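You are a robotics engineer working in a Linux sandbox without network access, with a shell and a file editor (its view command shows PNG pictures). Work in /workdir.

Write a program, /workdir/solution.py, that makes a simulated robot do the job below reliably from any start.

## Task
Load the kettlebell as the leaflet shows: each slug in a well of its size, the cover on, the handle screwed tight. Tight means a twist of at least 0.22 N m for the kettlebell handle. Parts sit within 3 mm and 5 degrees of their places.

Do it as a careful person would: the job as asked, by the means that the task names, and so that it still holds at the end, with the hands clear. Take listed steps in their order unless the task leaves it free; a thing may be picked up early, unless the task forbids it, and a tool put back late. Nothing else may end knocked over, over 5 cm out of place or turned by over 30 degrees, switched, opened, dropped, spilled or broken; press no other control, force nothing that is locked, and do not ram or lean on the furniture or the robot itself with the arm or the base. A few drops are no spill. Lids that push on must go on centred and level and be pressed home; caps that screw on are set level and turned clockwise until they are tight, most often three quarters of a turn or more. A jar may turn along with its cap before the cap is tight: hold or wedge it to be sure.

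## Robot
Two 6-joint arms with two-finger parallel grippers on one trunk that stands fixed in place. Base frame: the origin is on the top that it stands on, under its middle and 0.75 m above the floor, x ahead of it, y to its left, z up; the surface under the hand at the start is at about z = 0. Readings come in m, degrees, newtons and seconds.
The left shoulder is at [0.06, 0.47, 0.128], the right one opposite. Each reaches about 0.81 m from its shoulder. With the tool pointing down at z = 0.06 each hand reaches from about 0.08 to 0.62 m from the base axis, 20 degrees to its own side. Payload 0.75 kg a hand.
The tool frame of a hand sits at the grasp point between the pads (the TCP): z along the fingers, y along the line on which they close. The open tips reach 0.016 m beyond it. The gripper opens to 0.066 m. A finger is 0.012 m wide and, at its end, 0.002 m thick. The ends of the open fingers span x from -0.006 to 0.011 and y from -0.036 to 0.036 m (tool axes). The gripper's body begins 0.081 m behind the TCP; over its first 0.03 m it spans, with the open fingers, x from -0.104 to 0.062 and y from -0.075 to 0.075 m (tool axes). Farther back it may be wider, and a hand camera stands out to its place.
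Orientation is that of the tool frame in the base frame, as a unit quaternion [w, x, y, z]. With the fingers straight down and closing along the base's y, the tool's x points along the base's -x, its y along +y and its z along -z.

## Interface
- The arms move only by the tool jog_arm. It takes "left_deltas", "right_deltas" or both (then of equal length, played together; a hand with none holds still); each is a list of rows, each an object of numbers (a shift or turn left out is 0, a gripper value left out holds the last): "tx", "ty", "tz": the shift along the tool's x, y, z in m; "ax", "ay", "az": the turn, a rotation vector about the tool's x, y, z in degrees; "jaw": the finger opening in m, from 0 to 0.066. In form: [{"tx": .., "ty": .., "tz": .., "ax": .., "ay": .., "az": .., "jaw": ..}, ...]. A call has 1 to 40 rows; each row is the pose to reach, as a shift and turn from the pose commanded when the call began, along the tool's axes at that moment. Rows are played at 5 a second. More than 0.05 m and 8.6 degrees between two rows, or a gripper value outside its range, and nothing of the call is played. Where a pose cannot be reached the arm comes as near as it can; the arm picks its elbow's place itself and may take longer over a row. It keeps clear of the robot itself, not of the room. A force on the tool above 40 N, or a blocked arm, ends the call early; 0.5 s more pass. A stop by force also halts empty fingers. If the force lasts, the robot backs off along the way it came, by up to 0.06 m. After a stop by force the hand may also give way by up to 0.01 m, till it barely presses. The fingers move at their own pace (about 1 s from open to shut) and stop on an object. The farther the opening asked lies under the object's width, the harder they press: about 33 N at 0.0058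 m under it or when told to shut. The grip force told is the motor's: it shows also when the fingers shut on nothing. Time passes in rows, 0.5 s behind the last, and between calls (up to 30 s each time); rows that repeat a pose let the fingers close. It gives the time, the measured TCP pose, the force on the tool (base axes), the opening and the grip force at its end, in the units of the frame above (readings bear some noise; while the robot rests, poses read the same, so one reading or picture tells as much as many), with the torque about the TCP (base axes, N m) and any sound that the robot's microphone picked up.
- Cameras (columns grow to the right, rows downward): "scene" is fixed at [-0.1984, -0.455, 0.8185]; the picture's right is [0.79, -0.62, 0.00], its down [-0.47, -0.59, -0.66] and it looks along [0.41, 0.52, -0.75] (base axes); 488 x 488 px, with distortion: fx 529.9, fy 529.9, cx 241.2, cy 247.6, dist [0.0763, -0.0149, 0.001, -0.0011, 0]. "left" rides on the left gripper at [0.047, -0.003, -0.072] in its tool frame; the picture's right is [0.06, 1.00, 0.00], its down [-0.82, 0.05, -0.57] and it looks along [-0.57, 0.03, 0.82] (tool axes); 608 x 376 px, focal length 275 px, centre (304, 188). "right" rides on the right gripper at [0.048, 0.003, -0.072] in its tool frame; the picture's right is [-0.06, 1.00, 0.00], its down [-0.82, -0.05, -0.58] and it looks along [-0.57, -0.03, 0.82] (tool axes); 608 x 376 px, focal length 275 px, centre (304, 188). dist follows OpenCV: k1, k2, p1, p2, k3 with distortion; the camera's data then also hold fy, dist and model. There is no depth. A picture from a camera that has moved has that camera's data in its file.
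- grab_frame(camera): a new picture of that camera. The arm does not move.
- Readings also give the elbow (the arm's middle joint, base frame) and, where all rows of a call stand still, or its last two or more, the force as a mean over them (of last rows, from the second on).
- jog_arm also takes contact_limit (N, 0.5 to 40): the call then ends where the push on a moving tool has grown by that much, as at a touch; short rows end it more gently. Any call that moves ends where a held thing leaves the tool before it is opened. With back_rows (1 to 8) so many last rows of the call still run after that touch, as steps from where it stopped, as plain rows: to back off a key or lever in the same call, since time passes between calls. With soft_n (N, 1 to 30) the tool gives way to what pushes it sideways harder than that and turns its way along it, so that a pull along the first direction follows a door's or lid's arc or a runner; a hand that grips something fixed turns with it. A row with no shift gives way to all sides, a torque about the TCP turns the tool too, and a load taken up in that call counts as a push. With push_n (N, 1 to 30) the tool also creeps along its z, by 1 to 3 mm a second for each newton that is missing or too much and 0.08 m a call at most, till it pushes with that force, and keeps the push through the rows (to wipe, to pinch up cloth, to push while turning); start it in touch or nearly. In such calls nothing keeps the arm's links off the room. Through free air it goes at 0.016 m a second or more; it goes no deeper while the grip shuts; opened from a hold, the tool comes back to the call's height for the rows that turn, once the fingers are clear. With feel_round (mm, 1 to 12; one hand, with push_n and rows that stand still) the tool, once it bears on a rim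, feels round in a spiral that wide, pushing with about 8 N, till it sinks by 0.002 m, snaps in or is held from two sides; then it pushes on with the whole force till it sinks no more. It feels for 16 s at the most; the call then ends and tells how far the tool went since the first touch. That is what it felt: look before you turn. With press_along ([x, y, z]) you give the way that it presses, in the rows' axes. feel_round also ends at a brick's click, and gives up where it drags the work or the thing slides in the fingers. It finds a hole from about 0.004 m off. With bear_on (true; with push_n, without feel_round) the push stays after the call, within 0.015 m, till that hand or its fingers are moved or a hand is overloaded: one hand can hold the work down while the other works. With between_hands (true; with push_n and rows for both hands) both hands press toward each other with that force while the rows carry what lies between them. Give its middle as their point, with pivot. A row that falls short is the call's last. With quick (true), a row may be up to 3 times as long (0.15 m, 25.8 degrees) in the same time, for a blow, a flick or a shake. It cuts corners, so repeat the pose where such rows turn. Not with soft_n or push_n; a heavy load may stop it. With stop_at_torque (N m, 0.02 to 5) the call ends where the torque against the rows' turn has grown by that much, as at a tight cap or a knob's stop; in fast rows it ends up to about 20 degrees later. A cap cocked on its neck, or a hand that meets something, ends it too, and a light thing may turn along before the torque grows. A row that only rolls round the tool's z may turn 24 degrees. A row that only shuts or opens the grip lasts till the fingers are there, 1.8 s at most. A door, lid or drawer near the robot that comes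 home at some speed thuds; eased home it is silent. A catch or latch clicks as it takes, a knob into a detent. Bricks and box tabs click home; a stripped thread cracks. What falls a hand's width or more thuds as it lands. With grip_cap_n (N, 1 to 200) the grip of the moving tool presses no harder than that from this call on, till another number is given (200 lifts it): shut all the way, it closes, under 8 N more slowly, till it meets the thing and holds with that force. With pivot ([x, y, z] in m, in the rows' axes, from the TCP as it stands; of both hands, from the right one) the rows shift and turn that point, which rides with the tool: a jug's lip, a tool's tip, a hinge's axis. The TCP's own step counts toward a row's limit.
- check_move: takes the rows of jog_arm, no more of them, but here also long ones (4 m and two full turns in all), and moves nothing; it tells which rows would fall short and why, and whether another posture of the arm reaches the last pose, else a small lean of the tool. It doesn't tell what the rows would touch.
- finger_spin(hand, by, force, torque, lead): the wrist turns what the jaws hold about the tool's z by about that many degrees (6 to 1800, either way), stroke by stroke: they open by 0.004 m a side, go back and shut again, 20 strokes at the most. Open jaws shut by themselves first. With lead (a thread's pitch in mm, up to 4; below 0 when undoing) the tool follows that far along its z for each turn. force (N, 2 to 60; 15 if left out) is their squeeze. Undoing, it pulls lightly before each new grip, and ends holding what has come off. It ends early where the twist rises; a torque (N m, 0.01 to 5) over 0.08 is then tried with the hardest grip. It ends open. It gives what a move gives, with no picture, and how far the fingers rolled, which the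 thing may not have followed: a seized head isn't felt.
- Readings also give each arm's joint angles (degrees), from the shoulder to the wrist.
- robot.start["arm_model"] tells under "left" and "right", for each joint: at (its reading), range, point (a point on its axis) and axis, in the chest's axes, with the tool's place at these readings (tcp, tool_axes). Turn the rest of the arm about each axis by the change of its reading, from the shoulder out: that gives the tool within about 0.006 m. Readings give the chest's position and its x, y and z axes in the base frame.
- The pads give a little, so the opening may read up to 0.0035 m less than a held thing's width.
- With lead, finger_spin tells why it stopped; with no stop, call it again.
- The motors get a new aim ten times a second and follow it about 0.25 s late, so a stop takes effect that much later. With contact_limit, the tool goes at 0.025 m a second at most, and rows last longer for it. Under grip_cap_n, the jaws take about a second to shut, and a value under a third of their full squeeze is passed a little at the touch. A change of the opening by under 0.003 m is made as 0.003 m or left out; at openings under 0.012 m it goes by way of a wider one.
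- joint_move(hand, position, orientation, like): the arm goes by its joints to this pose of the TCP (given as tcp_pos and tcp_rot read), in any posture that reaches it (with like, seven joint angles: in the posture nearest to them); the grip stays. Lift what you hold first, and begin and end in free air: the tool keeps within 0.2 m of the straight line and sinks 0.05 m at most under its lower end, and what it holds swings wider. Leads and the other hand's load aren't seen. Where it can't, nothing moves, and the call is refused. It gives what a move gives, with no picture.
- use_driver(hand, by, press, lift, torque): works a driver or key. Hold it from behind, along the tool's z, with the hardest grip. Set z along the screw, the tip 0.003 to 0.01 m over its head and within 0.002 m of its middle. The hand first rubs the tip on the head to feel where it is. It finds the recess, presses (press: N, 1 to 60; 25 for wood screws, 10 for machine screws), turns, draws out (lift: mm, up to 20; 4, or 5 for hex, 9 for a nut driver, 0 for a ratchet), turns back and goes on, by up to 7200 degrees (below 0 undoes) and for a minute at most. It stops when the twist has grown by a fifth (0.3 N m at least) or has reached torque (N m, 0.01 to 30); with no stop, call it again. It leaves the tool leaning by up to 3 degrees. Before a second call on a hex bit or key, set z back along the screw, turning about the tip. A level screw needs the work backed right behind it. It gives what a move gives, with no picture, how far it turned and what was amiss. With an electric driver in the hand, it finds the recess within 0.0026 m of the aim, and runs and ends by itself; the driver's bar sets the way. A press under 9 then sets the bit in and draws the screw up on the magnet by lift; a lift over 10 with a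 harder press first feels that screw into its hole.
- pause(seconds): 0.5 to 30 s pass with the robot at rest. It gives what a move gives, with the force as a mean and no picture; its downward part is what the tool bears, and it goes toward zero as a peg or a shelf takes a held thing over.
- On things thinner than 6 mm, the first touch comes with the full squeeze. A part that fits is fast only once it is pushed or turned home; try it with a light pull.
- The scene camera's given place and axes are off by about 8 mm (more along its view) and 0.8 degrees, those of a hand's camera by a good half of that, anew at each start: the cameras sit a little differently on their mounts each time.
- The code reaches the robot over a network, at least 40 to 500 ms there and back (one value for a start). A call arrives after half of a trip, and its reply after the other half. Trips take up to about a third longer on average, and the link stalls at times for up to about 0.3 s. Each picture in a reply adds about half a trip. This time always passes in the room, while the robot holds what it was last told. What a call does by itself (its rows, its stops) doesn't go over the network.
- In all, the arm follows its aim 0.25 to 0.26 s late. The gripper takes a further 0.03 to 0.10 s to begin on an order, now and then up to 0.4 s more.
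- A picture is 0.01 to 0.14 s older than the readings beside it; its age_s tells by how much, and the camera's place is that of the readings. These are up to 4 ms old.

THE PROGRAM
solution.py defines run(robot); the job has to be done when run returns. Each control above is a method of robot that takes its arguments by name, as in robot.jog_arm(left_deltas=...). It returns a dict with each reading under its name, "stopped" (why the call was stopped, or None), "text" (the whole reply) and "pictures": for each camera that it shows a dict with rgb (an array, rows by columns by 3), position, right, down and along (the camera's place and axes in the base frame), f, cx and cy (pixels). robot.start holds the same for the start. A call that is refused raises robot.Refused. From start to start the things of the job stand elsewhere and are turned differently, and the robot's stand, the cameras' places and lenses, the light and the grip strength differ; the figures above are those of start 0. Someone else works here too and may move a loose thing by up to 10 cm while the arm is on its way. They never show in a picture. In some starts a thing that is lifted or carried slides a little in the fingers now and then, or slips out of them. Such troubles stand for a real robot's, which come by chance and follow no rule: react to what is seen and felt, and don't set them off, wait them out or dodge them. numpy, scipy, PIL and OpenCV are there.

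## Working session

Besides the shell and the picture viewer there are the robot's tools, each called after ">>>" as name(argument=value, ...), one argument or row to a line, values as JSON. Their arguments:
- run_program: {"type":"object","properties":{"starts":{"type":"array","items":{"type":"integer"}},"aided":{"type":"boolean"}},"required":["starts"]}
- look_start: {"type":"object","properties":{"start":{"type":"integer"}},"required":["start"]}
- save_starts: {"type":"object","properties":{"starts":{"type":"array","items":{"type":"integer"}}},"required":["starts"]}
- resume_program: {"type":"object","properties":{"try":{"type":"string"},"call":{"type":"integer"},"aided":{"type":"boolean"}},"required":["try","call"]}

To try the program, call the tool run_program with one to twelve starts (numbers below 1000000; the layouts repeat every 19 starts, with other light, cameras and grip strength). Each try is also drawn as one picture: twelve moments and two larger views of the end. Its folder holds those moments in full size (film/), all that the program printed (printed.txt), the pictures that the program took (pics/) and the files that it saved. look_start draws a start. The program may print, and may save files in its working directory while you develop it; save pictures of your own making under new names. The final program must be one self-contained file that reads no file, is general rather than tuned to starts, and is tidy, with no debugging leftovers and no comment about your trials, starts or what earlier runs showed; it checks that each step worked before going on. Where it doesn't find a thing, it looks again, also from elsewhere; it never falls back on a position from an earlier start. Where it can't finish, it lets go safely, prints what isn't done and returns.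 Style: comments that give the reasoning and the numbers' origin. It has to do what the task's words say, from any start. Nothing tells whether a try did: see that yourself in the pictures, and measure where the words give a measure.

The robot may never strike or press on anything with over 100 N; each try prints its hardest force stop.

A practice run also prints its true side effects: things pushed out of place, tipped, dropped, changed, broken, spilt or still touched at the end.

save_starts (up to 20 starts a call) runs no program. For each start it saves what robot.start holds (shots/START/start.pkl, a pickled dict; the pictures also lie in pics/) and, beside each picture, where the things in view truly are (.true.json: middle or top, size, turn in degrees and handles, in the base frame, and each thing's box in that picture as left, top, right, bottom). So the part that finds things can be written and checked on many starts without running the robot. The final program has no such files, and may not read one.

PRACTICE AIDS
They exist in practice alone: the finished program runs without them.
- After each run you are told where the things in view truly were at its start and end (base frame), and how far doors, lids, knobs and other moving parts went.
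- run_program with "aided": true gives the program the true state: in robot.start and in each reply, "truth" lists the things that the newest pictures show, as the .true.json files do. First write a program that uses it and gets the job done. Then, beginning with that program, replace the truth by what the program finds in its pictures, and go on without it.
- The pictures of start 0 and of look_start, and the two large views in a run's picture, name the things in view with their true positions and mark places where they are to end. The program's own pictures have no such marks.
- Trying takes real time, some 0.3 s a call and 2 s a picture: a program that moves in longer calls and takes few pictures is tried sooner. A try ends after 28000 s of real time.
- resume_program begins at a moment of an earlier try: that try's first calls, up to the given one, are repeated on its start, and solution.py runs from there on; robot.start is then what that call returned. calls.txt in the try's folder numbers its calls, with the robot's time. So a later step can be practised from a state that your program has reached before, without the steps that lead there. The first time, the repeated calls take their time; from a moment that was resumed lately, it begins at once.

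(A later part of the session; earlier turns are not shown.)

```bash
cd /workdir && cat src/10_geometry.py src/20_things.py src/30_arm_model.py
```

```text
import collections
import contextlib
import copy
import itertools

import cv2
import numpy as np
from scipy.ndimage import gaussian_filter, map_coordinates, minimum_filter
from scipy.spatial.distance import cdist
from scipy.spatial.transform import Rotation

MM = 0.001
DEG = np.pi / 180
X, Y, Z = np.eye(3)


class Trouble(Exception):
    """A step did not work; the text says what was seen or felt."""


# ---------------------------------------------------------------- geometry

def norm(v):
    return np.linalg.norm(v, axis=-1)


def unit(v):
    return v / (norm(v)[..., None] + 1e-12)


def scaled(amounts, vector):
    """One multiple of the vector for each of the amounts."""
    return np.multiply.outer(amounts, vector)


def combinations(*choices):
    """Flat arrays that together run through every combination of the choices."""
    return [values.ravel() for values in np.meshgrid(*choices, indexing="ij")]


def circle(count):
    return np.arange(count) * 2 * np.pi / count


def turn(vector):
    """Rotation matrices of rotation vectors (radians)."""
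    return Rotation.from_rotvec(np.array(vector).reshape(-1, 3)).as_matrix().reshape(np.shape(vector) + (3,))


def turn_vector(matrix):
    return Rotation.from_matrix(np.array(matrix).reshape(-1, 3, 3)).as_rotvec().reshape(matrix.shape[:-1])


def heading(angle):
    """Level unit vectors at these angles from x."""
    return np.stack([np.cos(angle), np.sin(angle), np.zeros_like(angle)], -1)


def frame(z, x):
    """Axes with the given z, and x as near to the given one as can be."""
    y = unit(np.cross(z, x))
    z = np.broadcast_to(unit(z), y.shape)
    return np.stack([np.cross(y, z), y, z], -1)


def swing(a, b):
    """The shortest rotation that takes direction a to direction b."""
    axis = np.cross(a, b)
    return turn(unit(axis) * np.arctan2(norm(axis), (a * b).sum(-1))[..., None])


class Pose:
    """Axes R and origin p, or an array of them. `a @ b` chains poses, `a @ points` maps points out."""

    def __init__(self, R=np.eye(3), p=np.zeros(3)):
        self.R, self.p = np.asarray(R, float), np.asarray(p, float)
        if self.R.shape[:-1] != self.p.shape:
            shape = np.broadcast_shapes(self.R.shape[:-1], self.p.shape)
            self.R, self.p = np.broadcast_to(self.R, shape + (3,)), np.broadcast_to(self.p, shape)

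    def __getitem__(self, index):
        return Pose(self.R[index], self.p[index])

    def __len__(self):
        return len(self.p)

    def __matmul__(self, other):
        if isinstance(other, Pose):
            return Pose(self.R @ other.R, self @ other.p)
        if self.p.ndim == 1:
            return other @ self.R.T + self.p
        return np.einsum("...ij,...j->...i", self.R, other) + self.p

    @property
    def axis(self):
        return self.R[..., 2]

    @property
    def tilt(self):
        return np.arccos(np.clip(self.R[..., 2, 2], -1, 1))

    def inverse(self):
        back = Pose(np.swapaxes(self.R, -1, -2))
        return Pose(back.R, back @ -self.p)

    def local(self, points):
        return (points - self.p) @ self.R

    def shifted(self, shift):
        return Pose(self.R, self.p + shift)

    def backed(self, distance):
        return self @ Pose(p=scaled(distance, -Z))

    def stepped(self, step):
        """Turned by step[:3] and shifted by step[3:], both in its own axes."""
        return self @ Pose(turn(step[..., :3]), step[..., 3:])

    def step_to(self, other):
        change = self.inverse() @ other
        return np.concatenate([turn_vector(change.R), change.p], -1)


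def level(place, yaw=0.0):
    return Pose(turn(scaled(yaw, Z)), place)


def slack(turns, shifts):
    """Standard deviations of a pose, from degrees and millimetres."""
    return np.r_[np.ones(3) * turns * DEG, np.ones(3) * shifts * MM] + 1e-7


def cylinder_distance(points, radius, bottom, top):
    side = np.hypot(points[..., 0], points[..., 1]) - radius
    end = np.maximum(bottom - points[..., 2], points[..., 2] - top)
    return np.hypot(np.maximum(side, 0), np.maximum(end, 0)) + np.minimum(np.maximum(side, end), 0)


def box_distance(points, low, high):
    beyond = np.maximum(np.asarray(low) - points, points - np.asarray(high))
    return norm(np.maximum(beyond, 0)) + np.minimum(beyond.max(-1), 0)


def path_distance(points, path):
    """Distance to a line drawn through the points of `path`."""
    run = np.diff(path, axis=0)
    offset = points[..., None, :] - path[:-1]
    share = np.clip((offset * run).sum(-1) / (run * run).sum(-1), 0, 1)
    return norm(offset - share[..., None] * run).min(-1)


def lathe_distance(points, profile):
    """Distance (never too large) to a convex turned shape; profile: (r, z), bottom up."""
    normal = unit(np.diff(profile, axis=0)[:, ::-1] * [1, -1])
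    flat = np.stack([np.hypot(points[..., 0], points[..., 1]), points[..., 2]], -1)
    sides = (flat @ normal.T - (normal * profile[:-1]).sum(1)).max(-1)
    return np.maximum(sides, np.maximum(profile[0, 1] - flat[..., 1], flat[..., 1] - profile[-1, 1]))


# An outline is a list of pieces (points, normals). Each normal is that of the
# plane through the eye that grazes the shape at the point; it points outward.

def crease(start, end, outward, eye, count):
    points = np.linspace(start, end, count)
    normals = unit(np.cross(np.subtract(end, start), points - eye))
    return points, normals * np.sign(normals @ outward)[:, None]


def rim(centre, radius, eye, count):
    radial = heading(circle(count))
    points = np.asarray(centre) + radius * radial
    normals = unit(np.cross(np.cross(Z, radial), points - eye))
    return points, normals * np.sign((normals * radial).sum(1))[:, None]


def flanks(radius, bottom, top, eye, count):
    """The two side lines of a cylinder round z."""
    spread = np.arccos(radius / max(norm(eye[:2]), radius))
    normals = np.repeat(heading(np.arctan2(eye[1], eye[0]) + np.array([-spread, spread])), count, 0)
    return radius * normals + np.tile(np.linspace(bottom, top, count), 2)[:, None] * Z, normals


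def lathe_outline(profile, eye, count):
    """Where a rounded turned shape passes from facing the eye to facing away."""
    radial = heading(circle(count))[:, None]
    normal = unit(np.gradient(profile, axis=0)[:, ::-1] * [1, -1])
    points = profile[:, :1] * radial + profile[:, 1:] * Z
    normals = normal[:, :1] * radial + normal[:, 1:] * Z
    facing = (normals * (eye - points)).sum(-1)
    i, j = np.nonzero(facing[:, :-1] * facing[:, 1:] < 0)
    share = (facing[i, j] / (facing[i, j] - facing[i, j + 1]))[:, None]
    return tuple(a[i, j] + share * (a[i, j + 1] - a[i, j]) for a in (points, normals))


# ---------------------------------------------------------------- the things
# Sizes were measured from calibrated pictures of the parts.

BOARD_TOP = 12 * MM
LOOSE_TOP = 95 * MM  # loose things, wherever they get to, stay under this height

# How the colour changes across an edge, from a thing outward (weights on R, G, B).
ANY = np.zeros(3)
BRIGHTER = unit(np.array([1.0, 1.0, 1.0]))
TO_TEAL = unit(np.array([0.0, 1.0, 1.0]))
FROM_TEAL = unit(np.array([2.0, -1.0, -1.0]))
TO_WOOD = unit(np.array([0.6, -0.1, -1.0]))


def grips_at(point, spin, lean, roll=0.0, depth=8 * MM):
    """Tool poses that hold this point of a thing `depth` behind the fingertips.

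    From straight above, the hand leans about its closing line (camera side
    down), rolls about the line across that, and spins about the thing's z.
    """
    axes = turn(scaled(spin, Z)) @ turn(scaled(roll, X)) @ turn(scaled(np.pi - lean, Y))
    return Pose(axes, point) @ Pose(p=[-2 * MM, 0, depth - 16 * MM])  # the tips' middle is at x = 2 mm


class Thing:
    """A rigid shape: `shape` gives distances to it, `edges` its outline."""
    name = ""
    round = False
    spans = (12, 9, 7, 5, 4, 3, 2)  # pixels within which its edges are sought, round by round
    reach = 9.0  # no part lies farther than this from its origin

    def __init__(self, pose=None):
        self.pose = pose

    def at(self, pose):
        """A copy of it, to try a pose with."""
        other = copy.copy(self)
        other.pose = pose
        return other

    def distance(self, points, exact=0.0):
        """Distance to its surface; beyond `exact` only a lower bound, which is quicker."""
        local = self.pose.local(points)
        distance = norm(local) - self.reach
        near = distance < exact
        distance[near] = self.shape(local[near])
        return distance

    def play(self, turns, shifts):
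        """How far a fit may move it (degrees, mm); a round thing's spin can't be seen."""
        return slack(turns * np.array([1, 1, not self.round]), shifts)

    def outline(self, view):
        """Points, normals and colour changes of its edges, in its own frame."""
        pieces = self.edges(self.pose.local(view.camera.p), view)
        return (np.vstack([piece[0] for piece, _ in pieces]),
                np.vstack([piece[1] for piece, _ in pieces]),
                np.vstack([np.tile(tone, (len(piece[0]), 1)) for piece, tone in pieces]))


class Part(Thing):
    """A thing that goes on the body, upright, with its origin on its seat."""
    balls = None  # rows of x, y, z, radius that roughly fill it
    width = 0.0  # between the fingers
    ENTRY = 0.0  # at this height over its seat it enters its well or meets the stud
    CLEAR = 0.0  # from this height on it can be moved sideways
    PROUD = 0.0  # at this height it rests when it is let go
    TWIST = 0.0  # how far it is turned on its seat before that

    def alike(self):
        """Turns that leave it as it is, but for a spin."""
        return Pose()[None]

    def standing(self):
        """Its pose when it stands on the origin."""
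        return Pose()

    def lying(self):
        """Its pose when it lies flat on the origin, the same side up as now."""
        return self.standing()


class Level(Thing):
    """Everything under a height, such as the table."""

    def __init__(self, height):
        super().__init__(Pose(p=height * Z))

    def shape(self, points):
        return points[..., 2]


class Balls(Thing):
    """An arm as the other one meets or sees it."""

    def __init__(self, middles, radii):
        super().__init__(Pose(p=middles.mean(0)))
        self.middles, self.radii = middles - self.pose.p, radii
        self.reach = (norm(self.middles) + radii).max()

    def shape(self, points):
        return (cdist(points, self.middles) - self.radii).min(-1)


class Trunk(Thing):
    """The robot's fixed parts: a round foot with a pole that leans back, and the arms' bases."""
    POLE = np.array([[0, 0, 0.05], [-0.15, 0, 0.7]])
    BASE = np.array([0.06, 0.47, 0])

    def shape(self, points):
        return np.minimum.reduce([cylinder_distance(points, 0.048, 0, 0.07), path_distance(points, self.POLE) - 0.035]
                                 + [cylinder_distance(points - self.BASE * [1, side, 1], 0.115, 0, 0.07) for side in (1, -1)])


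class Fingers(Thing):
    """Both fingers in the tool frame; seen only to find the camera's true mount."""
    # Straight silhouette edges of the +y finger, y counted from its pad:
    # the outer back, the tip, and the inner lower edge, each with its outward way.
    LINES = [(np.array([8.6, 3.1, 13.2]), np.array([17.0, 21.4, -27.7]), X, 20),
             (np.array([6.3, 0.0, 16.0]), np.array([-0.3, 0.0, 16.0]), -Y, 6),
             (np.array([-2.8, 0.3, 12.7]), np.array([-24.3, 6.3, -46.7]), -Y, 24)]
    # Corners of one finger, its rounded root included; they bound what it hides.
    HULLS = [np.array([[8.0, 2, 16], [8, 0, 16], [-2, 0, 16], [-28, 7, -56], [-28, 36, -56],
                       [19, 25, -36], [19, 5, -36]]),
             np.array([[x, y, z] for y in (5, 34) for x, z in ((18, -32), (25, -40), (28, -52), (10, -60))])]

    def shape(self, points):
        return np.ones(points.shape[:-1])

    def edges(self, eye, view):
        return [(crease(*((point * MM + view.opening / 2 * Y) * side for point in (start, end)),
                        outward * side, eye, count), BRIGHTER)
                for side in np.array([[1, 1, 1], [1, -1, 1]])
                for start, end, outward, count in self.LINES]


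class Board(Thing):
    """Origin: the middle of its top face; x across it, toward the leaflet."""
    name = "board"
    HALF = np.array([130, 260]) * MM
    PEG = np.array([70, -165, 0]) * MM  # the handle's rest

    def shape(self, points):
        return np.minimum(box_distance(points, [*-self.HALF, -BOARD_TOP], [*self.HALF, 0]),
                          cylinder_distance(points - self.PEG, 5 * MM, 0, 10 * MM))

    def inset(self, points):
        """How far inside its edge the points lie, seen from above."""
        return (self.HALF - np.abs(self.pose.local(points)[..., :2])).min(-1)

    def ground(self, points):
        """The height of the board or the table under the points."""
        return BOARD_TOP * (self.inset(points) > 0)

    def edges(self, eye, view):
        pieces = []
        for out, along, count in ((X, Y, 40), (-X, Y, 40), (Y, X, 20), (-Y, X, 20)):
            middle, half = out * np.r_[self.HALF, 0], 0.97 * along * np.r_[self.HALF, 0]
            # Where the eye sees the board's side, the wood begins at that side's foot.
            if (eye - middle) @ out > 0:
                middle = middle - BOARD_TOP * Z
            pieces.append((crease(middle - half, middle + half, out, eye, count), TO_WOOD))
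        return pieces


class Leaflet(Thing):
    """An A3 sheet on a prop. Origin: the middle of its foot; x: the way that it leans."""
    name = "leaflet"
    HALF_WIDTH = 210 * MM
    TOP = np.array([135, 0, 265]) * MM
    FACING = unit(np.cross(TOP, Y))

    def __init__(self, pose, half_width=HALF_WIDTH):
        super().__init__(pose)
        self.half = half_width * Y

    def shape(self, points):
        return np.maximum(points @ self.FACING, box_distance(points, -self.half, self.TOP + self.half + 0.3 * X))

    def edges(self, eye, view):
        return [(crease(-self.half, self.half, -X, eye, 40), TO_WOOD)] + [
            (crease(side, side + self.TOP, side, eye, 20), TO_WOOD) for side in (self.half, -self.half)]


class Body(Thing):
    """Origin: the middle of its top face."""
    name = "body"
    reach = 0.1
    HEIGHT = 85.5 * MM  # of the top face over the table
    LIP = 55.7 * MM
    STUD_RADIUS, STUD_TOP = 4.8 * MM, 52.5 * MM
    DEPTH = 49.5 * MM  # of the wells
    SHOULDER = -5 * MM  # where the cover's rim comes to rest
    WELLS = 38 * MM * heading((18 + 72 * np.arange(5)) * DEG)
    WELL_RADII = np.array([12, 14.5, 12, 14.5, 14.5]) * MM
    PROFILE = np.array([[49.8, -73.5], [56.8, -66], [62.1, -57], [66.2, -44], [67.6, -30], [67.1, -22],
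                        [66.1, -14], [63.9, -5]]) * MM

    def __init__(self, pose=None):
        super().__init__(pose)
        self.filled = []  # the seats that are taken

    def open_wells(self):
        return [(well, radius) for well, radius in zip(self.WELLS, self.WELL_RADII)
                if not any(norm(seat[:2] - well[:2]) < radius for seat in self.filled)]

    def shape(self, points):
        return np.minimum.reduce([lathe_distance(points, self.PROFILE),
                                  cylinder_distance(points, self.LIP, -0.02, 0),
                                  cylinder_distance(points, self.STUD_RADIUS, 0, self.STUD_TOP)])

    def edges(self, eye, view):
        wells = [(rim(well, radius, eye, 24), TO_TEAL) for well, radius in self.open_wells()]
        return wells + [(rim(-0.35 * MM * Z, self.LIP, eye, 48), ANY), (lathe_outline(self.PROFILE, eye, 48), FROM_TEAL),
                        (flanks(self.STUD_RADIUS, 0.03, self.STUD_TOP - 0.002, eye, 8), ANY)]


class Slug(Part):
    """Origin: its middle; z along it."""
    round = True
    reach = 0.04
    spans = (5, 4, 3, 2)
    HALF = 34 * MM
    BEVEL = 1.2 * MM
    ENTRY = CLEAR = Body.DEPTH
    RADII = {"steel": 14 * MM, "brass": 11.5 * MM}

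    def __init__(self, metal, pose=None):
        super().__init__(pose)
        self.metal, self.name, self.radius = metal, metal + " slug", self.RADII[metal]
        self.width = 2 * self.radius
        self.balls = np.array([[0, 0, z, self.radius] for z in np.linspace(-1, 1, 5) * (self.HALF - self.radius)])

    def shape(self, points):
        return cylinder_distance(points, self.radius, -self.HALF, self.HALF)

    def edges(self, eye, view):
        pieces = [flanks(self.radius, 0.003 - self.HALF, self.HALF - 0.003, eye, 16)]
        out = heading(circle(20))
        for end in (Z, -Z):
            # Each rim of a bevel shows where the bevel or the face next to it is turned to the eye.
            for inward, lower, face in ((0, self.BEVEL, out), (self.BEVEL, 0, end)):
                points, normals = rim((self.HALF - lower) * end, self.radius - inward, eye, len(out))
                shown = np.maximum(*(((eye - points) * way).sum(1) for way in (face, out + end))) > 0
                pieces.append((points[shown], normals[shown]))
        return [(piece, ANY) for piece in pieces]

    def alike(self):
        """A slug may be put on either end."""
        return Pose(turn(scaled([0, np.pi] if self.pose.tilt > 70 * DEG else [0], X)))

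    def standing(self):
        return Pose(p=self.HALF * Z)

    def lying(self):
        return Pose(swing(self.pose.R[2] * [1, 1, 0], Z), self.radius * Z)

    def fitting_grips(self):
        """By its top, which stays out of the well; leaning so that the camera sees its side."""
        spin, lean = combinations(circle(24), np.array([0, 10, 20, 30, 40]) * DEG)
        return grips_at((self.HALF - 9 * MM) * Z, spin, lean), np.abs(lean - 15 * DEG)

    def moving_grips(self):
        """Near its middle, where its weight can't turn it."""
        spin, lean = combinations(circle(24), np.arange(-70, 91, 10) * DEG)
        return grips_at(3 * MM * Z, spin, lean, depth=6 * MM), 0.3 * np.abs(lean)


class Cover(Part):
    """Origin: the middle of its lower rim."""
    name = "cover"
    round = True
    reach = 0.07
    balls = np.c_[46 * heading(circle(12)) + 18 * Z, np.full(12, 18)] * MM
    BOSS_RADIUS, BOSS_FOOT, TOP, BORE = 19.5 * MM, 36.5 * MM, 45.3 * MM, 5.3 * MM
    width = 2 * BOSS_RADIUS
    ENTRY, CLEAR = 28 * MM, Body.STUD_TOP - Body.SHOULDER
    PROFILE = np.array([[63.7, 0], [63.5, 6], [63.1, 14], [61.5, 22], [57.2, 28.7], [49.5, 33],
                        [40, 35.2], [20, 36.5]]) * MM

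    def shape(self, points):
        return np.minimum(lathe_distance(points, self.PROFILE),
                          cylinder_distance(points, self.BOSS_RADIUS, 0, self.TOP))

    def edges(self, eye, view):
        foot = rim(0 * Z, self.PROFILE[0, 0], eye, 48)
        return [(lathe_outline(self.PROFILE, eye, 48), FROM_TEAL), (foot, FROM_TEAL),
                (rim(self.TOP * Z, self.BORE, eye, 12), TO_TEAL),
                (rim(self.TOP * Z, self.BOSS_RADIUS, eye, 24), ANY)]

    def fitting_grips(self):
        """By the boss, the only part that fits between the fingers; the tips reach its foot."""
        spin, lean = combinations(circle(24), np.array([-8, 0, 8, 16, 24]) * DEG)
        return grips_at((self.BOSS_FOOT + 4 * MM) * Z, spin, lean, depth=4 * MM), 3 * np.abs(lean)

    moving_grips = fitting_grips


class Handle(Part):
    """Origin: the middle of the hub's underside; z toward the bar, x along the bar."""
    name = "handle"
    reach = 0.15
    TUBE, HUB_RADIUS, HUB_TOP, BORE = 11.55 * MM, 20.4 * MM, 27 * MM, 5.3 * MM
    BAR = 108 * MM  # height of the bar's middle line
    # The tube's middle line (x, z), from the hub round to the middle of the bar.
    HALF_LOOP = np.array([[19.7, 15.3], [33, 22.3], [45.1, 28.3], [59.1, 41.6], [63, 62.8], [65.5, 80],
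                          [62, 94], [52, 104.8], [30, 108.3], [0, 108]]) * MM
    LOOP = np.insert(np.vstack([HALF_LOOP, (HALF_LOOP * [-1, 1])[-2::-1]]), 1, 0, axis=1)
    width = 2 * TUBE
    ENTRY = CLEAR = Cover.CLEAR - Cover.TOP
    PROUD = 6 * MM  # the length of its thread: four turns
    TWIST = 45 * DEG  # enough for the thread to catch
    balls = np.c_[LOOP, np.full(len(LOOP), TUBE)]

    def shape(self, points):
        return np.minimum(path_distance(points, self.LOOP) - self.TUBE,
                          cylinder_distance(points, self.HUB_RADIUS, 0, self.HUB_TOP))

    def edges(self, eye, view):
        loop = self.LOOP
        middles = np.vstack([loop[:-1] + share * np.diff(loop, axis=0) for share in (0.25, 0.75)])
        along = np.tile(unit(np.diff(loop, axis=0)), (2, 1))
        toward = eye - middles
        toward -= along * (toward * along).sum(1)[:, None]
        sine = self.TUBE / np.maximum(norm(toward), self.TUBE)[:, None]
        aside = np.cross(along, unit(toward)) * np.sqrt(1 - sine ** 2)
        normals = np.vstack([sine * unit(toward) + aside, sine * unit(toward) - aside])
        pieces = [(np.tile(middles, (2, 1)) + self.TUBE * normals, normals),
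                  flanks(self.HUB_RADIUS, 0.003, self.HUB_TOP - 0.003, eye, 5),
                  rim(0 * Z, self.HUB_RADIUS, eye, 24), rim(self.HUB_TOP * Z, self.HUB_RADIUS, eye, 24)]
        return [(piece, BRIGHTER) for piece in pieces]

    def lying(self):
        """On the bar and the hub's upper rim."""
        slope = (self.HUB_RADIUS - self.TUBE) / (self.BAR - self.HUB_TOP)
        axes = turn(np.copysign(np.pi / 2 + slope, self.pose.R[2, 1]) * X)
        return Pose(axes, (self.TUBE + slope * self.BAR / 2) * Z).backed(self.BAR / 2)

    def fitting_grips(self):
        """By the middle of the bar, over the hub."""
        spin, lean, roll = combinations([0, np.pi], np.arange(-24, 25, 6) * DEG, np.arange(-30, 31, 6) * DEG)
        return grips_at(self.BAR * Z, spin, lean, roll, depth=14 * MM), 2 * np.hypot(lean, roll)

    def moving_grips(self):
        """By the middle of the bar or of a side post, so that the pads' line passes its centre of mass."""
        side, spin, lean, roll = combinations([0, 1, -1], [0, np.pi], np.arange(-45, 46, 15) * DEG,
                                              np.arange(-128, 129, 8) * DEG)
        # Frames on the tube, x along it and z out of the loop.
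        points = np.array([[0, 0, self.BAR], [62 * MM, 0, 57 * MM], [-62 * MM, 0, 57 * MM]])
        holds = Pose(turn(scaled(side * 100 * DEG, Y)), points[side])
        costs = np.abs(lean) + np.where(side, 2.5 + 2 * np.abs(np.abs(roll) - 90 * DEG), np.abs(roll))
        return holds @ grips_at(0 * Z, spin, lean, roll, depth=9 * MM), costs


class Assembly(Thing):
    """The body together with the parts that are on it (part -> pose on the body)."""
    name = "whole"  # dev
    reach = 0.2

    def __init__(self, body, fitted):
        super().__init__(body.pose)
        self.parts = {body: Pose(), **fitted}

    def shape(self, points):
        return np.min([part.shape(place.local(points)) for part, place in self.parts.items()], axis=0)

    def edges(self, eye, view):
        return [((place @ points, normals @ place.R.T), tone) for part, place in self.parts.items()
                for (points, normals), tone in part.edges(place.local(eye), view)]


# ---------------------------------------------------------------- the arms' geometry

def about(axis, angles):
    """Rotation matrices about y (1) or z (2), for any array of angles."""
    c, s, o = np.cos(angles), np.sin(angles), np.zeros_like(angles)
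    rows = [c, o, s, o, o + 1, o, -s, o, c] if axis == 1 else [c, -s, o, s, c, o, o, o, o + 1]
    return np.stack(rows, -1).reshape(np.shape(angles) + (3, 3))


class Linkage:
    """One arm's links, and how its true tool pose differs from the one that is read."""

    # Joint limits (radians) with room for the soft joints' lag. The elbow stays
    # bent and the wrist stays off its singular, straight pose.
    LOW = np.array([-150, -90, 35, -160, 20, -168]) * DEG
    HIGH = np.array([150, 64, 160, 160, 120, 168]) * DEG
    # What calibration finds, by the spread that each part has: joint zeros,
    # give under gravity (per N m, joints 2 to 5), the foot's pose, the hand's pose.
    SPREAD = np.r_[np.array([1, 0.7, 0.7, 4, 2, 3]) * DEG, np.array([0.3, 0.3, 0.5, 0.5]) * DEG,
                   slack(0.3, 5), slack(0.2, 0.5)]

    def __init__(self, model, chest):
        points = np.array(model["point"]) + chest
        self.shoulder = points[1]
        self.upper = norm(points[3] - points[1])
        self.fore = norm(points[5] - points[3])
        self.hand = norm(model["tcp"] + chest - points[5])
        self.sense = np.sign(model["axis"][0][2])  # the two arms count their rolls oppositely
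        upper = points[3] - points[1]
        azimuth = self.sense * model["at"][0] * DEG
        self.crook = np.arctan2(upper @ heading(azimuth), upper[2]) - model["at"][1] * DEG
        self.error = np.zeros(len(self.SPREAD))

    def frames(self, q):
        """Tool axes, then elbow, wrist and TCP, for joint angles q (..., 6)."""
        waist = about(2, self.sense * q[..., 0])
        fore = waist @ about(1, q[..., 1] + q[..., 2])
        R = fore @ about(2, self.sense * q[..., 3]) @ about(1, q[..., 4]) @ about(2, self.sense * q[..., 5])
        elbow = self.shoulder + self.upper * (waist @ about(1, q[..., 1] + self.crook))[..., 2]
        wrist = elbow + self.fore * fore[..., 2]
        return R, elbow, wrist, wrist + self.hand * R[..., 2]

    def forward(self, q):
        R, _, _, tcp = self.frames(q)
        return Pose(R, tcp)

    def angles(self, pose):
        """Joint angles (elbow up) for tool poses, limits unchecked."""
        wrist = pose.p - self.hand * pose.axis - self.shoulder
        azimuth = np.arctan2(wrist[..., 1], wrist[..., 0])
        cosine = (norm(wrist) ** 2 - self.upper ** 2 - self.fore ** 2) / (2 * self.upper * self.fore)
        bend = np.arccos(np.clip(cosine, -1, 1))
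        lean = (np.arctan2(norm(wrist[..., :2]), wrist[..., 2])
                - np.arctan2(self.fore * np.sin(bend), self.upper + self.fore * np.cos(bend)))
        M = np.swapaxes(about(2, azimuth) @ about(1, lean + bend), -1, -2) @ pose.R
        return np.stack([self.sense * azimuth, lean - self.crook, bend + self.crook,
                         self.sense * np.arctan2(M[..., 1, 2], M[..., 0, 2]),
                         np.arccos(np.clip(M[..., 2, 2], -1, 1)),
                         self.sense * np.arctan2(M[..., 2, 1], -M[..., 2, 0])], -1)

    def room(self, q):
        """The least angle left to any joint limit; negative outside them."""
        return np.minimum(q - self.LOW, self.HIGH - q).min(-1)

    def torques(self, q):
        """What the arm's own weight puts on joints 2 to 5 (N m)."""
        R, elbow, wrist, _ = self.frames(q)
        # Weights (N) of the upper arm, the forearm and the hand, at their middles.
        loads = [(8, (self.shoulder + elbow) / 2), (7, (elbow + wrist) / 2), (7, wrist + 0.08 * R[..., 2])]
        across = heading(self.sense * q[..., 0] + np.pi / 2)
        roll = self.sense * unit(wrist - elbow)
        pitch = Pose(turn(roll * q[..., 3:4])) @ across
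        return np.stack([sum(weight * np.cross(middle - joint, axis)[..., 2] for weight, middle in loads[first:])
                         for axis, joint, first in ((across, self.shoulder, 0), (across, elbow, 1),
                                                    (roll, wrist, 2), (pitch, wrist, 2))], -1)

    def true_pose(self, q, error=None):
        """Where the tool really is when the motors read q."""
        error = self.error if error is None else error
        true = q + error[..., :6]
        true[..., 1:5] += error[..., 6:10] * self.torques(q)
        foot = Pose(p=self.shoulder)
        return foot.stepped(error[..., 10:16]) @ foot.inverse() @ self.forward(true).stepped(error[..., 16:])

    def angles_for(self, pose):
        """The readings at which the tool really has this pose."""
        q = self.angles(pose)
        for _ in range(5):
            q = self.angles(self.forward(q) @ self.true_pose(q).inverse() @ pose)
        return q
```

```bash
cd /workdir && cat src/40_vision.py src/50_search.py
```

```text
# ---------------------------------------------------------------- pictures and edge fitting

def camera_pose(picture):
    u, _, v = np.linalg.svd(np.column_stack([picture["right"], picture["down"], picture["along"]]))
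    return Pose(u @ v, picture["position"])


class View:
    """A hand camera's picture with the arm's state when it was taken."""

    def __init__(self, arm, picture, opening):
        self.arm, self.opening = arm, opening
        self.rgb = cv2.GaussianBlur(picture["rgb"].astype(np.float32), (0, 0), 0.6)
        self.focal, self.centre = picture["f"], np.array([picture["cx"], picture["cy"]])
        self.size = np.array(self.rgb.shape[1::-1])
        # The camera's pose is given with more digits than the TCP's.
        self.q = arm.links.angles(camera_pose(picture) @ arm.given_mount.inverse())
        self.wobble = np.zeros(6)  # the tool's departure from the arm's model in this picture
        self.hidden = np.zeros(self.rgb.shape[:2], bool)
        self.place()

    def place(self):
        self.tool = self.arm.links.true_pose(self.q).stepped(self.wobble)
        self.camera = self.tool @ self.arm.mount

    def mask_fingers(self):
        mask = np.zeros(self.rgb.shape[:2], np.uint8)
        for hull, side in itertools.product(Fingers.HULLS, (1, -1)):
            pixels, _ = self.project(self.tool @ ((hull * MM + self.opening / 2 * Y) * [1, side, 1]))
            cv2.fillConvexPoly(mask, cv2.convexHull(np.round(pixels).astype(np.int32)), 1)
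        self.hidden = cv2.dilate(mask, np.ones((7, 7), np.uint8)) > 0

    def project(self, points):
        local = self.camera.local(points)
        depth = np.maximum(local[..., 2], 1e-3)
        return self.focal * local[..., :2] / depth[..., None] + self.centre, depth

    def cells(self, pixels):
        """Row and column indices of the pixels, kept inside the picture."""
        return (np.clip(pixels[..., 1], 0, self.size[1] - 1).astype(np.intp),
                np.clip(pixels[..., 0], 0, self.size[0] - 1).astype(np.intp))

    def shows(self, pixels):
        inside = ((pixels > 3) & (pixels < self.size - 3)).all(-1)
        return inside & ~self.hidden[self.cells(pixels)]

    def sample(self, pixels):
        """Colours at an array (a, b, 2) of pixels; a pixel's middle lies at +0.5."""
        return cv2.remap(self.rgb, (pixels - 0.5).astype(np.float32), None, cv2.INTER_CUBIC,
                         borderMode=cv2.BORDER_REPLICATE)


def in_sight(eye, points, solids):
    """Whether the sight lines from the points to the eye pass all the solids."""
    steps = np.cumsum(np.linspace(2, 13, 20)) * MM
    toward = eye - points
    line = points[:, None] + np.minimum(steps, norm(toward)[:, None])[..., None] * unit(toward)[:, None]
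    free = np.ones(len(points), bool)
    for solid in solids:
        free[free] = solid.distance(line[free]).min(1) > -0.5 * MM
    return free


class Edges:
    """A thing's visible outline in one view, matched to the edges that the picture has."""

    FAINTEST = 2.5  # grey levels per pixel; the cameras' grain stays under this

    def __init__(self, thing, view, solids, span):
        self.thing, self.view = thing, view
        local, normals, tones = thing.outline(view)
        points = thing.pose @ local
        pixels, _ = view.project(points)
        keep = view.shows(pixels)
        keep[keep] = in_sight(view.camera.p, points[keep], {thing, *solids})
        self.local, self.normals = local[keep], normals[keep] @ thing.pose.R.T
        across = self.normals @ view.camera.R[:, :2]
        self.across, self.gain = unit(across), view.focal / (norm(across) + 1e-9)
        self.found, self.strength = self.search(pixels[keep], tones[keep], span)

    def search(self, pixels, tones, span):
        """The best edge within `span` pixels across the outline, to a fraction of a pixel."""
        if not len(pixels):
            return pixels, np.zeros(0)
        offsets = np.arange(-span - 1, span + 1.01, 0.5)
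        line = pixels[:, None] + offsets[:, None] * self.across[:, None]
        along = self.across[:, None, ::-1] * [1, -1]
        before, middle, after = (self.view.sample(line + k * along) for k in (-1.2, 0, 1.2))
        colours = (before + middle + after) / 3
        change = colours[:, 2:] - colours[:, :-2]
        slope = np.where(tones.any(1)[:, None], (change * tones[:, None]).sum(-1), norm(change))
        inner = slope[:, 1:-1]
        peaks = (inner >= slope[:, 2:]) & (inner > slope[:, :-2]) & self.view.shows(line[:, 2:-2])
        # An edge that runs more than about 20 degrees askew belongs to something else.
        askew = np.abs(((after - before)[:, 1:-1] * unit(change)).sum(-1)) / 2.4 > 0.36 * norm(change)
        peaks &= ~askew[:, 1:-1]
        # Of several edges the nearer one counts for more.
        merit = np.where(peaks, inner * np.exp(-(offsets[2:-2] / span) ** 2), 0)
        best, rows = merit.argmax(1), np.arange(len(pixels))
        a, b, c = (slope[rows, best + k] for k in range(3))
        offset = offsets[best + 2] + 0.25 * np.clip((a - c) / np.minimum(a - 2 * b + c, -1e-6), -1, 1)
        return pixels + offset[:, None] * self.across, np.where(merit.max(1) > 0, b, 0)

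    def misses(self):
        """Pixels from the found edges to the outline, and their change per metre of a point's shift."""
        pixels, depth = self.view.project(self.thing.pose @ self.local)
        return ((pixels - self.found) * self.across).sum(1), self.normals * (self.gain / depth)[:, None]

    def matched(self, within=1.0):
        return (np.abs(self.misses()[0]) < within) & (self.strength > self.FAINTEST)


def fit(free, views, spans, fixed=(), solids=(), wobble=None, calibrate=False):
    """Move things until their outlines lie on the pictures' edges.

    free: {thing: how far its pose may stray (see `slack`)}. The outlines of
    `fixed` things count too, while `solids` only hide. With `wobble` each view
    may depart that far from its arm's model; with `calibrate` the models are
    fitted as well. `spans` are the search widths, coarse to fine. Returns the
    last round's Edges.
    """
    spreads = dict(free)
    if wobble is not None:
        spreads.update({view: wobble for view in views})
    if calibrate:
        spreads.update({view.arm.links: Linkage.SPREAD for view in views})
    ends = np.cumsum([len(spread) for spread in spreads.values()])
    columns = {key: slice(end - len(spreads[key]), end) for key, end in zip(spreads, ends)}
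    scale = np.concatenate(list(spreads.values()))
    origins = {thing: thing.pose for thing in free}
    state = np.concatenate([np.zeros(6) if key in free else key.wobble if key in views else key.error
                            for key in spreads])
    everything = {*free, *fixed, *solids}

    def rates(pose, points, pull):
        return np.hstack([np.cross(points - pose.p, pull) @ pose.R, pull @ pose.R])

    def model_rates(view):
        links = view.arm.links
        nudged = links.true_pose(view.q, links.error + 1e-5 * np.eye(len(links.error)))
        return links.true_pose(view.q).step_to(nudged).T / 1e-5

    chains = {view: model_rates(view) for view in views} if calibrate else {}
    for span in spans:
        found = [Edges(thing, view, everything, span) for view in views for thing in (*free, *fixed)]
        noise = max(0.4, span / 4)
        for _ in range(3):
            matrix, vector = np.diag(scale ** -2.0), state / scale ** 2
            for edges in found:
                thing, view = edges.thing, edges.view
                miss, pull = edges.misses()
                points = thing.pose @ edges.local
                rows = np.zeros((len(miss), len(state)))
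                if thing in free:
                    rows[:, columns[thing]] = rates(thing.pose, points, pull)
                if view in columns:
                    rows[:, columns[view]] = -rates(view.tool, points, pull)
                if calibrate:
                    rows[:, columns[view.arm.links]] = -rates(view.tool, points, pull) @ chains[view]
                # Faint edges count less, and far-off ones (clutter) hardly at all.
                weight = np.clip(edges.strength / Edges.FAINTEST - 0.7, 0, 3) / 3
                weight = weight / (noise ** 2 + miss ** 2) / (1 + (miss / (3 * noise)) ** 2)
                matrix += rows.T @ (rows * weight[:, None])
                vector += rows.T @ (miss * weight)
            state = state - scale * np.linalg.solve(matrix * np.outer(scale, scale), vector * scale)
            for key, part in columns.items():
                if key in free:
                    key.pose = origins[key].stepped(state[part])
                elif key in views:
                    key.wobble = state[part]
                else:
                    key.error = state[part]
            if wobble is not None:
                for view in views:
                    view.place()
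    return found


def merit(found, thing=None):
    """The share of the outline that lies on edges, marked down where only a few points of it show."""
    hits = np.concatenate([[]] + [edges.matched() for edges in found if thing in (None, edges.thing)])
    return hits.sum() / (len(hits) + 6)


# ---------------------------------------------------------------- finding things

# Things are looked for in front of the trunk, as far as the hands reach.
AREA = np.array([[-0.02, -0.46], [0.62, 0.46]])


def plan_view(view, height, cell):
    """The picture redrawn on the level plane at this height: colours, validity, places."""
    xs, ys = (np.arange(low, high, cell) for low, high in AREA.T)
    places = np.stack(np.broadcast_arrays(xs[:, None], ys, height), -1)
    pixels, _ = view.project(places)
    return view.sample(pixels), view.shows(pixels), places


def tealness(rgb):
    return (rgb[..., 1] + rgb[..., 2]) / 2 - rgb[..., 0]


def correlate(image, kernel):
    return cv2.filter2D(image.astype(np.float32), -1, kernel.astype(np.float32), borderType=cv2.BORDER_CONSTANT)


def kernel_places(radius, cell):
    steps = np.arange(-int(radius / cell), int(radius / cell) + 1) * cell
    return np.stack(np.broadcast_arrays(steps[:, None], steps, 0.0), -1)


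def spot_body(view):
    """Score and pose of the best teal disc with five holes; its turn is known to a fifth."""
    cell = 2 * MM
    rgb, valid, places = plan_view(view, Body.HEIGHT, cell)
    teal = np.clip(tealness(rgb), 0, None) * valid
    teal = np.minimum(teal / max(np.percentile(teal, 99.7), 30), 1)
    spots = kernel_places(Body.LIP, cell)
    best = (0, None)
    for yaw in np.arange(0, 72, 6) * DEG:
        to_well = norm(spots[..., None, :] - level(0 * Z, yaw) @ Body.WELLS).min(-1)
        holes, face = to_well < 10 * MM, (to_well > 16 * MM) & (norm(spots) < Body.LIP)
        # Hidden parts count against it, so that half a shape can't pass for the whole.
        score = correlate(teal, face / face.sum()) - correlate(np.where(valid, teal, 0.5), holes / holes.sum())
        if score.max() > best[0]:
            best = (score.max(), level(places.reshape(-1, 3)[score.argmax()], yaw))
    return best


def sort_wells(body, views):
    """Turn the body by fifths until its large and small wells lie as in the pictures."""
    def contrast(pose):
        body.pose = pose
        found = [Edges(body, view, (), 1.5) for view in views]
        return sum(e.strength[e.matched()].sum() for e in found)

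    body.pose = max([body.pose.stepped(np.r_[k * 72 * DEG * Z, 0, 0, 0]) for k in range(5)], key=contrast)


def spot_board(views):
    """The pose at which the board's outline best parts grey from wood."""
    cell = 4 * MM
    total, count = 0, 0
    for view in views:
        rgb, valid, places = plan_view(view, BOARD_TOP / 2, cell)
        warmth = (rgb[..., 0] - rgb[..., 2]) / (rgb[..., 0] + rgb[..., 2] + 20)
        valid &= (tealness(rgb) < 25) & (rgb.max(-1) > 70)
        total, count = total + np.clip(warmth, -0.1, 0.35) * valid, count + valid
    seen = count > 0
    warmth = total / np.maximum(count, 1)
    warmth = (warmth - warmth[seen].mean()) * seen
    spots = kernel_places(0.32, cell)
    best = (-np.inf, None)
    for yaw in np.arange(-30, 31, 2) * DEG:
        beyond = (np.abs(level(0 * Z, yaw).local(spots)[..., :2]) - Board.HALF).max(-1)
        score = correlate(warmth, np.sign(beyond) * (np.abs(beyond) < 0.02) - 0.2 * (beyond < 0))
        if score.max() > best[0]:
            best = (score.max(), level(places.reshape(-1, 3)[score.argmax()] + BOARD_TOP / 2 * Z, yaw))
    return best[1]


def find_mount(arm, views):
    """Set the camera's true mount from where the fingers appear in it."""
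    shown = []
    for opening in {round(view.opening, 2) for view in views}:
        group = [view for view in views if round(view.opening, 2) == opening]
        # The fingers are the one dark thing that stays put from picture to picture.
        steady = copy.copy(group[0])
        steady.rgb = np.minimum(np.percentile([v.rgb for v in group], 70, axis=0), 150).astype(np.float32)
        steady.camera, steady.hidden = arm.given_mount, np.zeros_like(steady.hidden)
        shown.append(steady)
    fingers = Fingers(Pose())
    fit({fingers: slack(1, 8)}, shown, (40, 25, 15, 8, 4, 2, 2))
    arm.mount = fingers.pose.inverse() @ arm.given_mount
    for view in views:
        view.place()
        view.mask_fingers()


def calibrate(views):
    """Fit the arms' models to the body's wells and the board's edges; returns those two."""
    sightings = sorted(((*spot_body(view), view) for view in views), key=lambda s: -s[0])
    if sightings[0][0] < 0.35:
        raise Trouble("the kettlebell's body was not seen")
    body = Body(sightings[0][1])
    anchors = []
    for score, pose, view in sightings:
        # Uncalibrated, a hand's camera misplaces things by a few centimetres.
        if score < 0.35 or norm(pose.p - body.pose.p) > 0.08:
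            continue
        fifths = np.round(pose.step_to(body.pose)[2] / (72 * DEG))
        seen = Body(pose.stepped(np.r_[fifths * 72 * DEG * Z, 0, 0, 0]))
        view.wobble = view.tool.step_to(body.pose @ seen.pose.inverse() @ view.tool)
        view.place()
        anchors.append(view)
    fit({}, anchors, (5,), fixed=[body], wobble=slack(4, 20))
    sort_wells(body, anchors)
    flat = slack([0, 0, 10], [30, 30, 0])
    fit({}, anchors, (4, 2), fixed=[body], wobble=slack(4, 20))
    fit({body: flat}, anchors, (3, 2, 2), wobble=slack(0.15, 0.4), calibrate=True)
    for view in views:
        view.place()
    board = Board(spot_board(anchors))
    fit({board: flat}, views, (10, 6), solids=[body])
    found = fit({body: flat, board: flat}, views, (8, 5, 3, 2, 2), wobble=slack(0.1, 0.3), calibrate=True)
    return body, board, found
```

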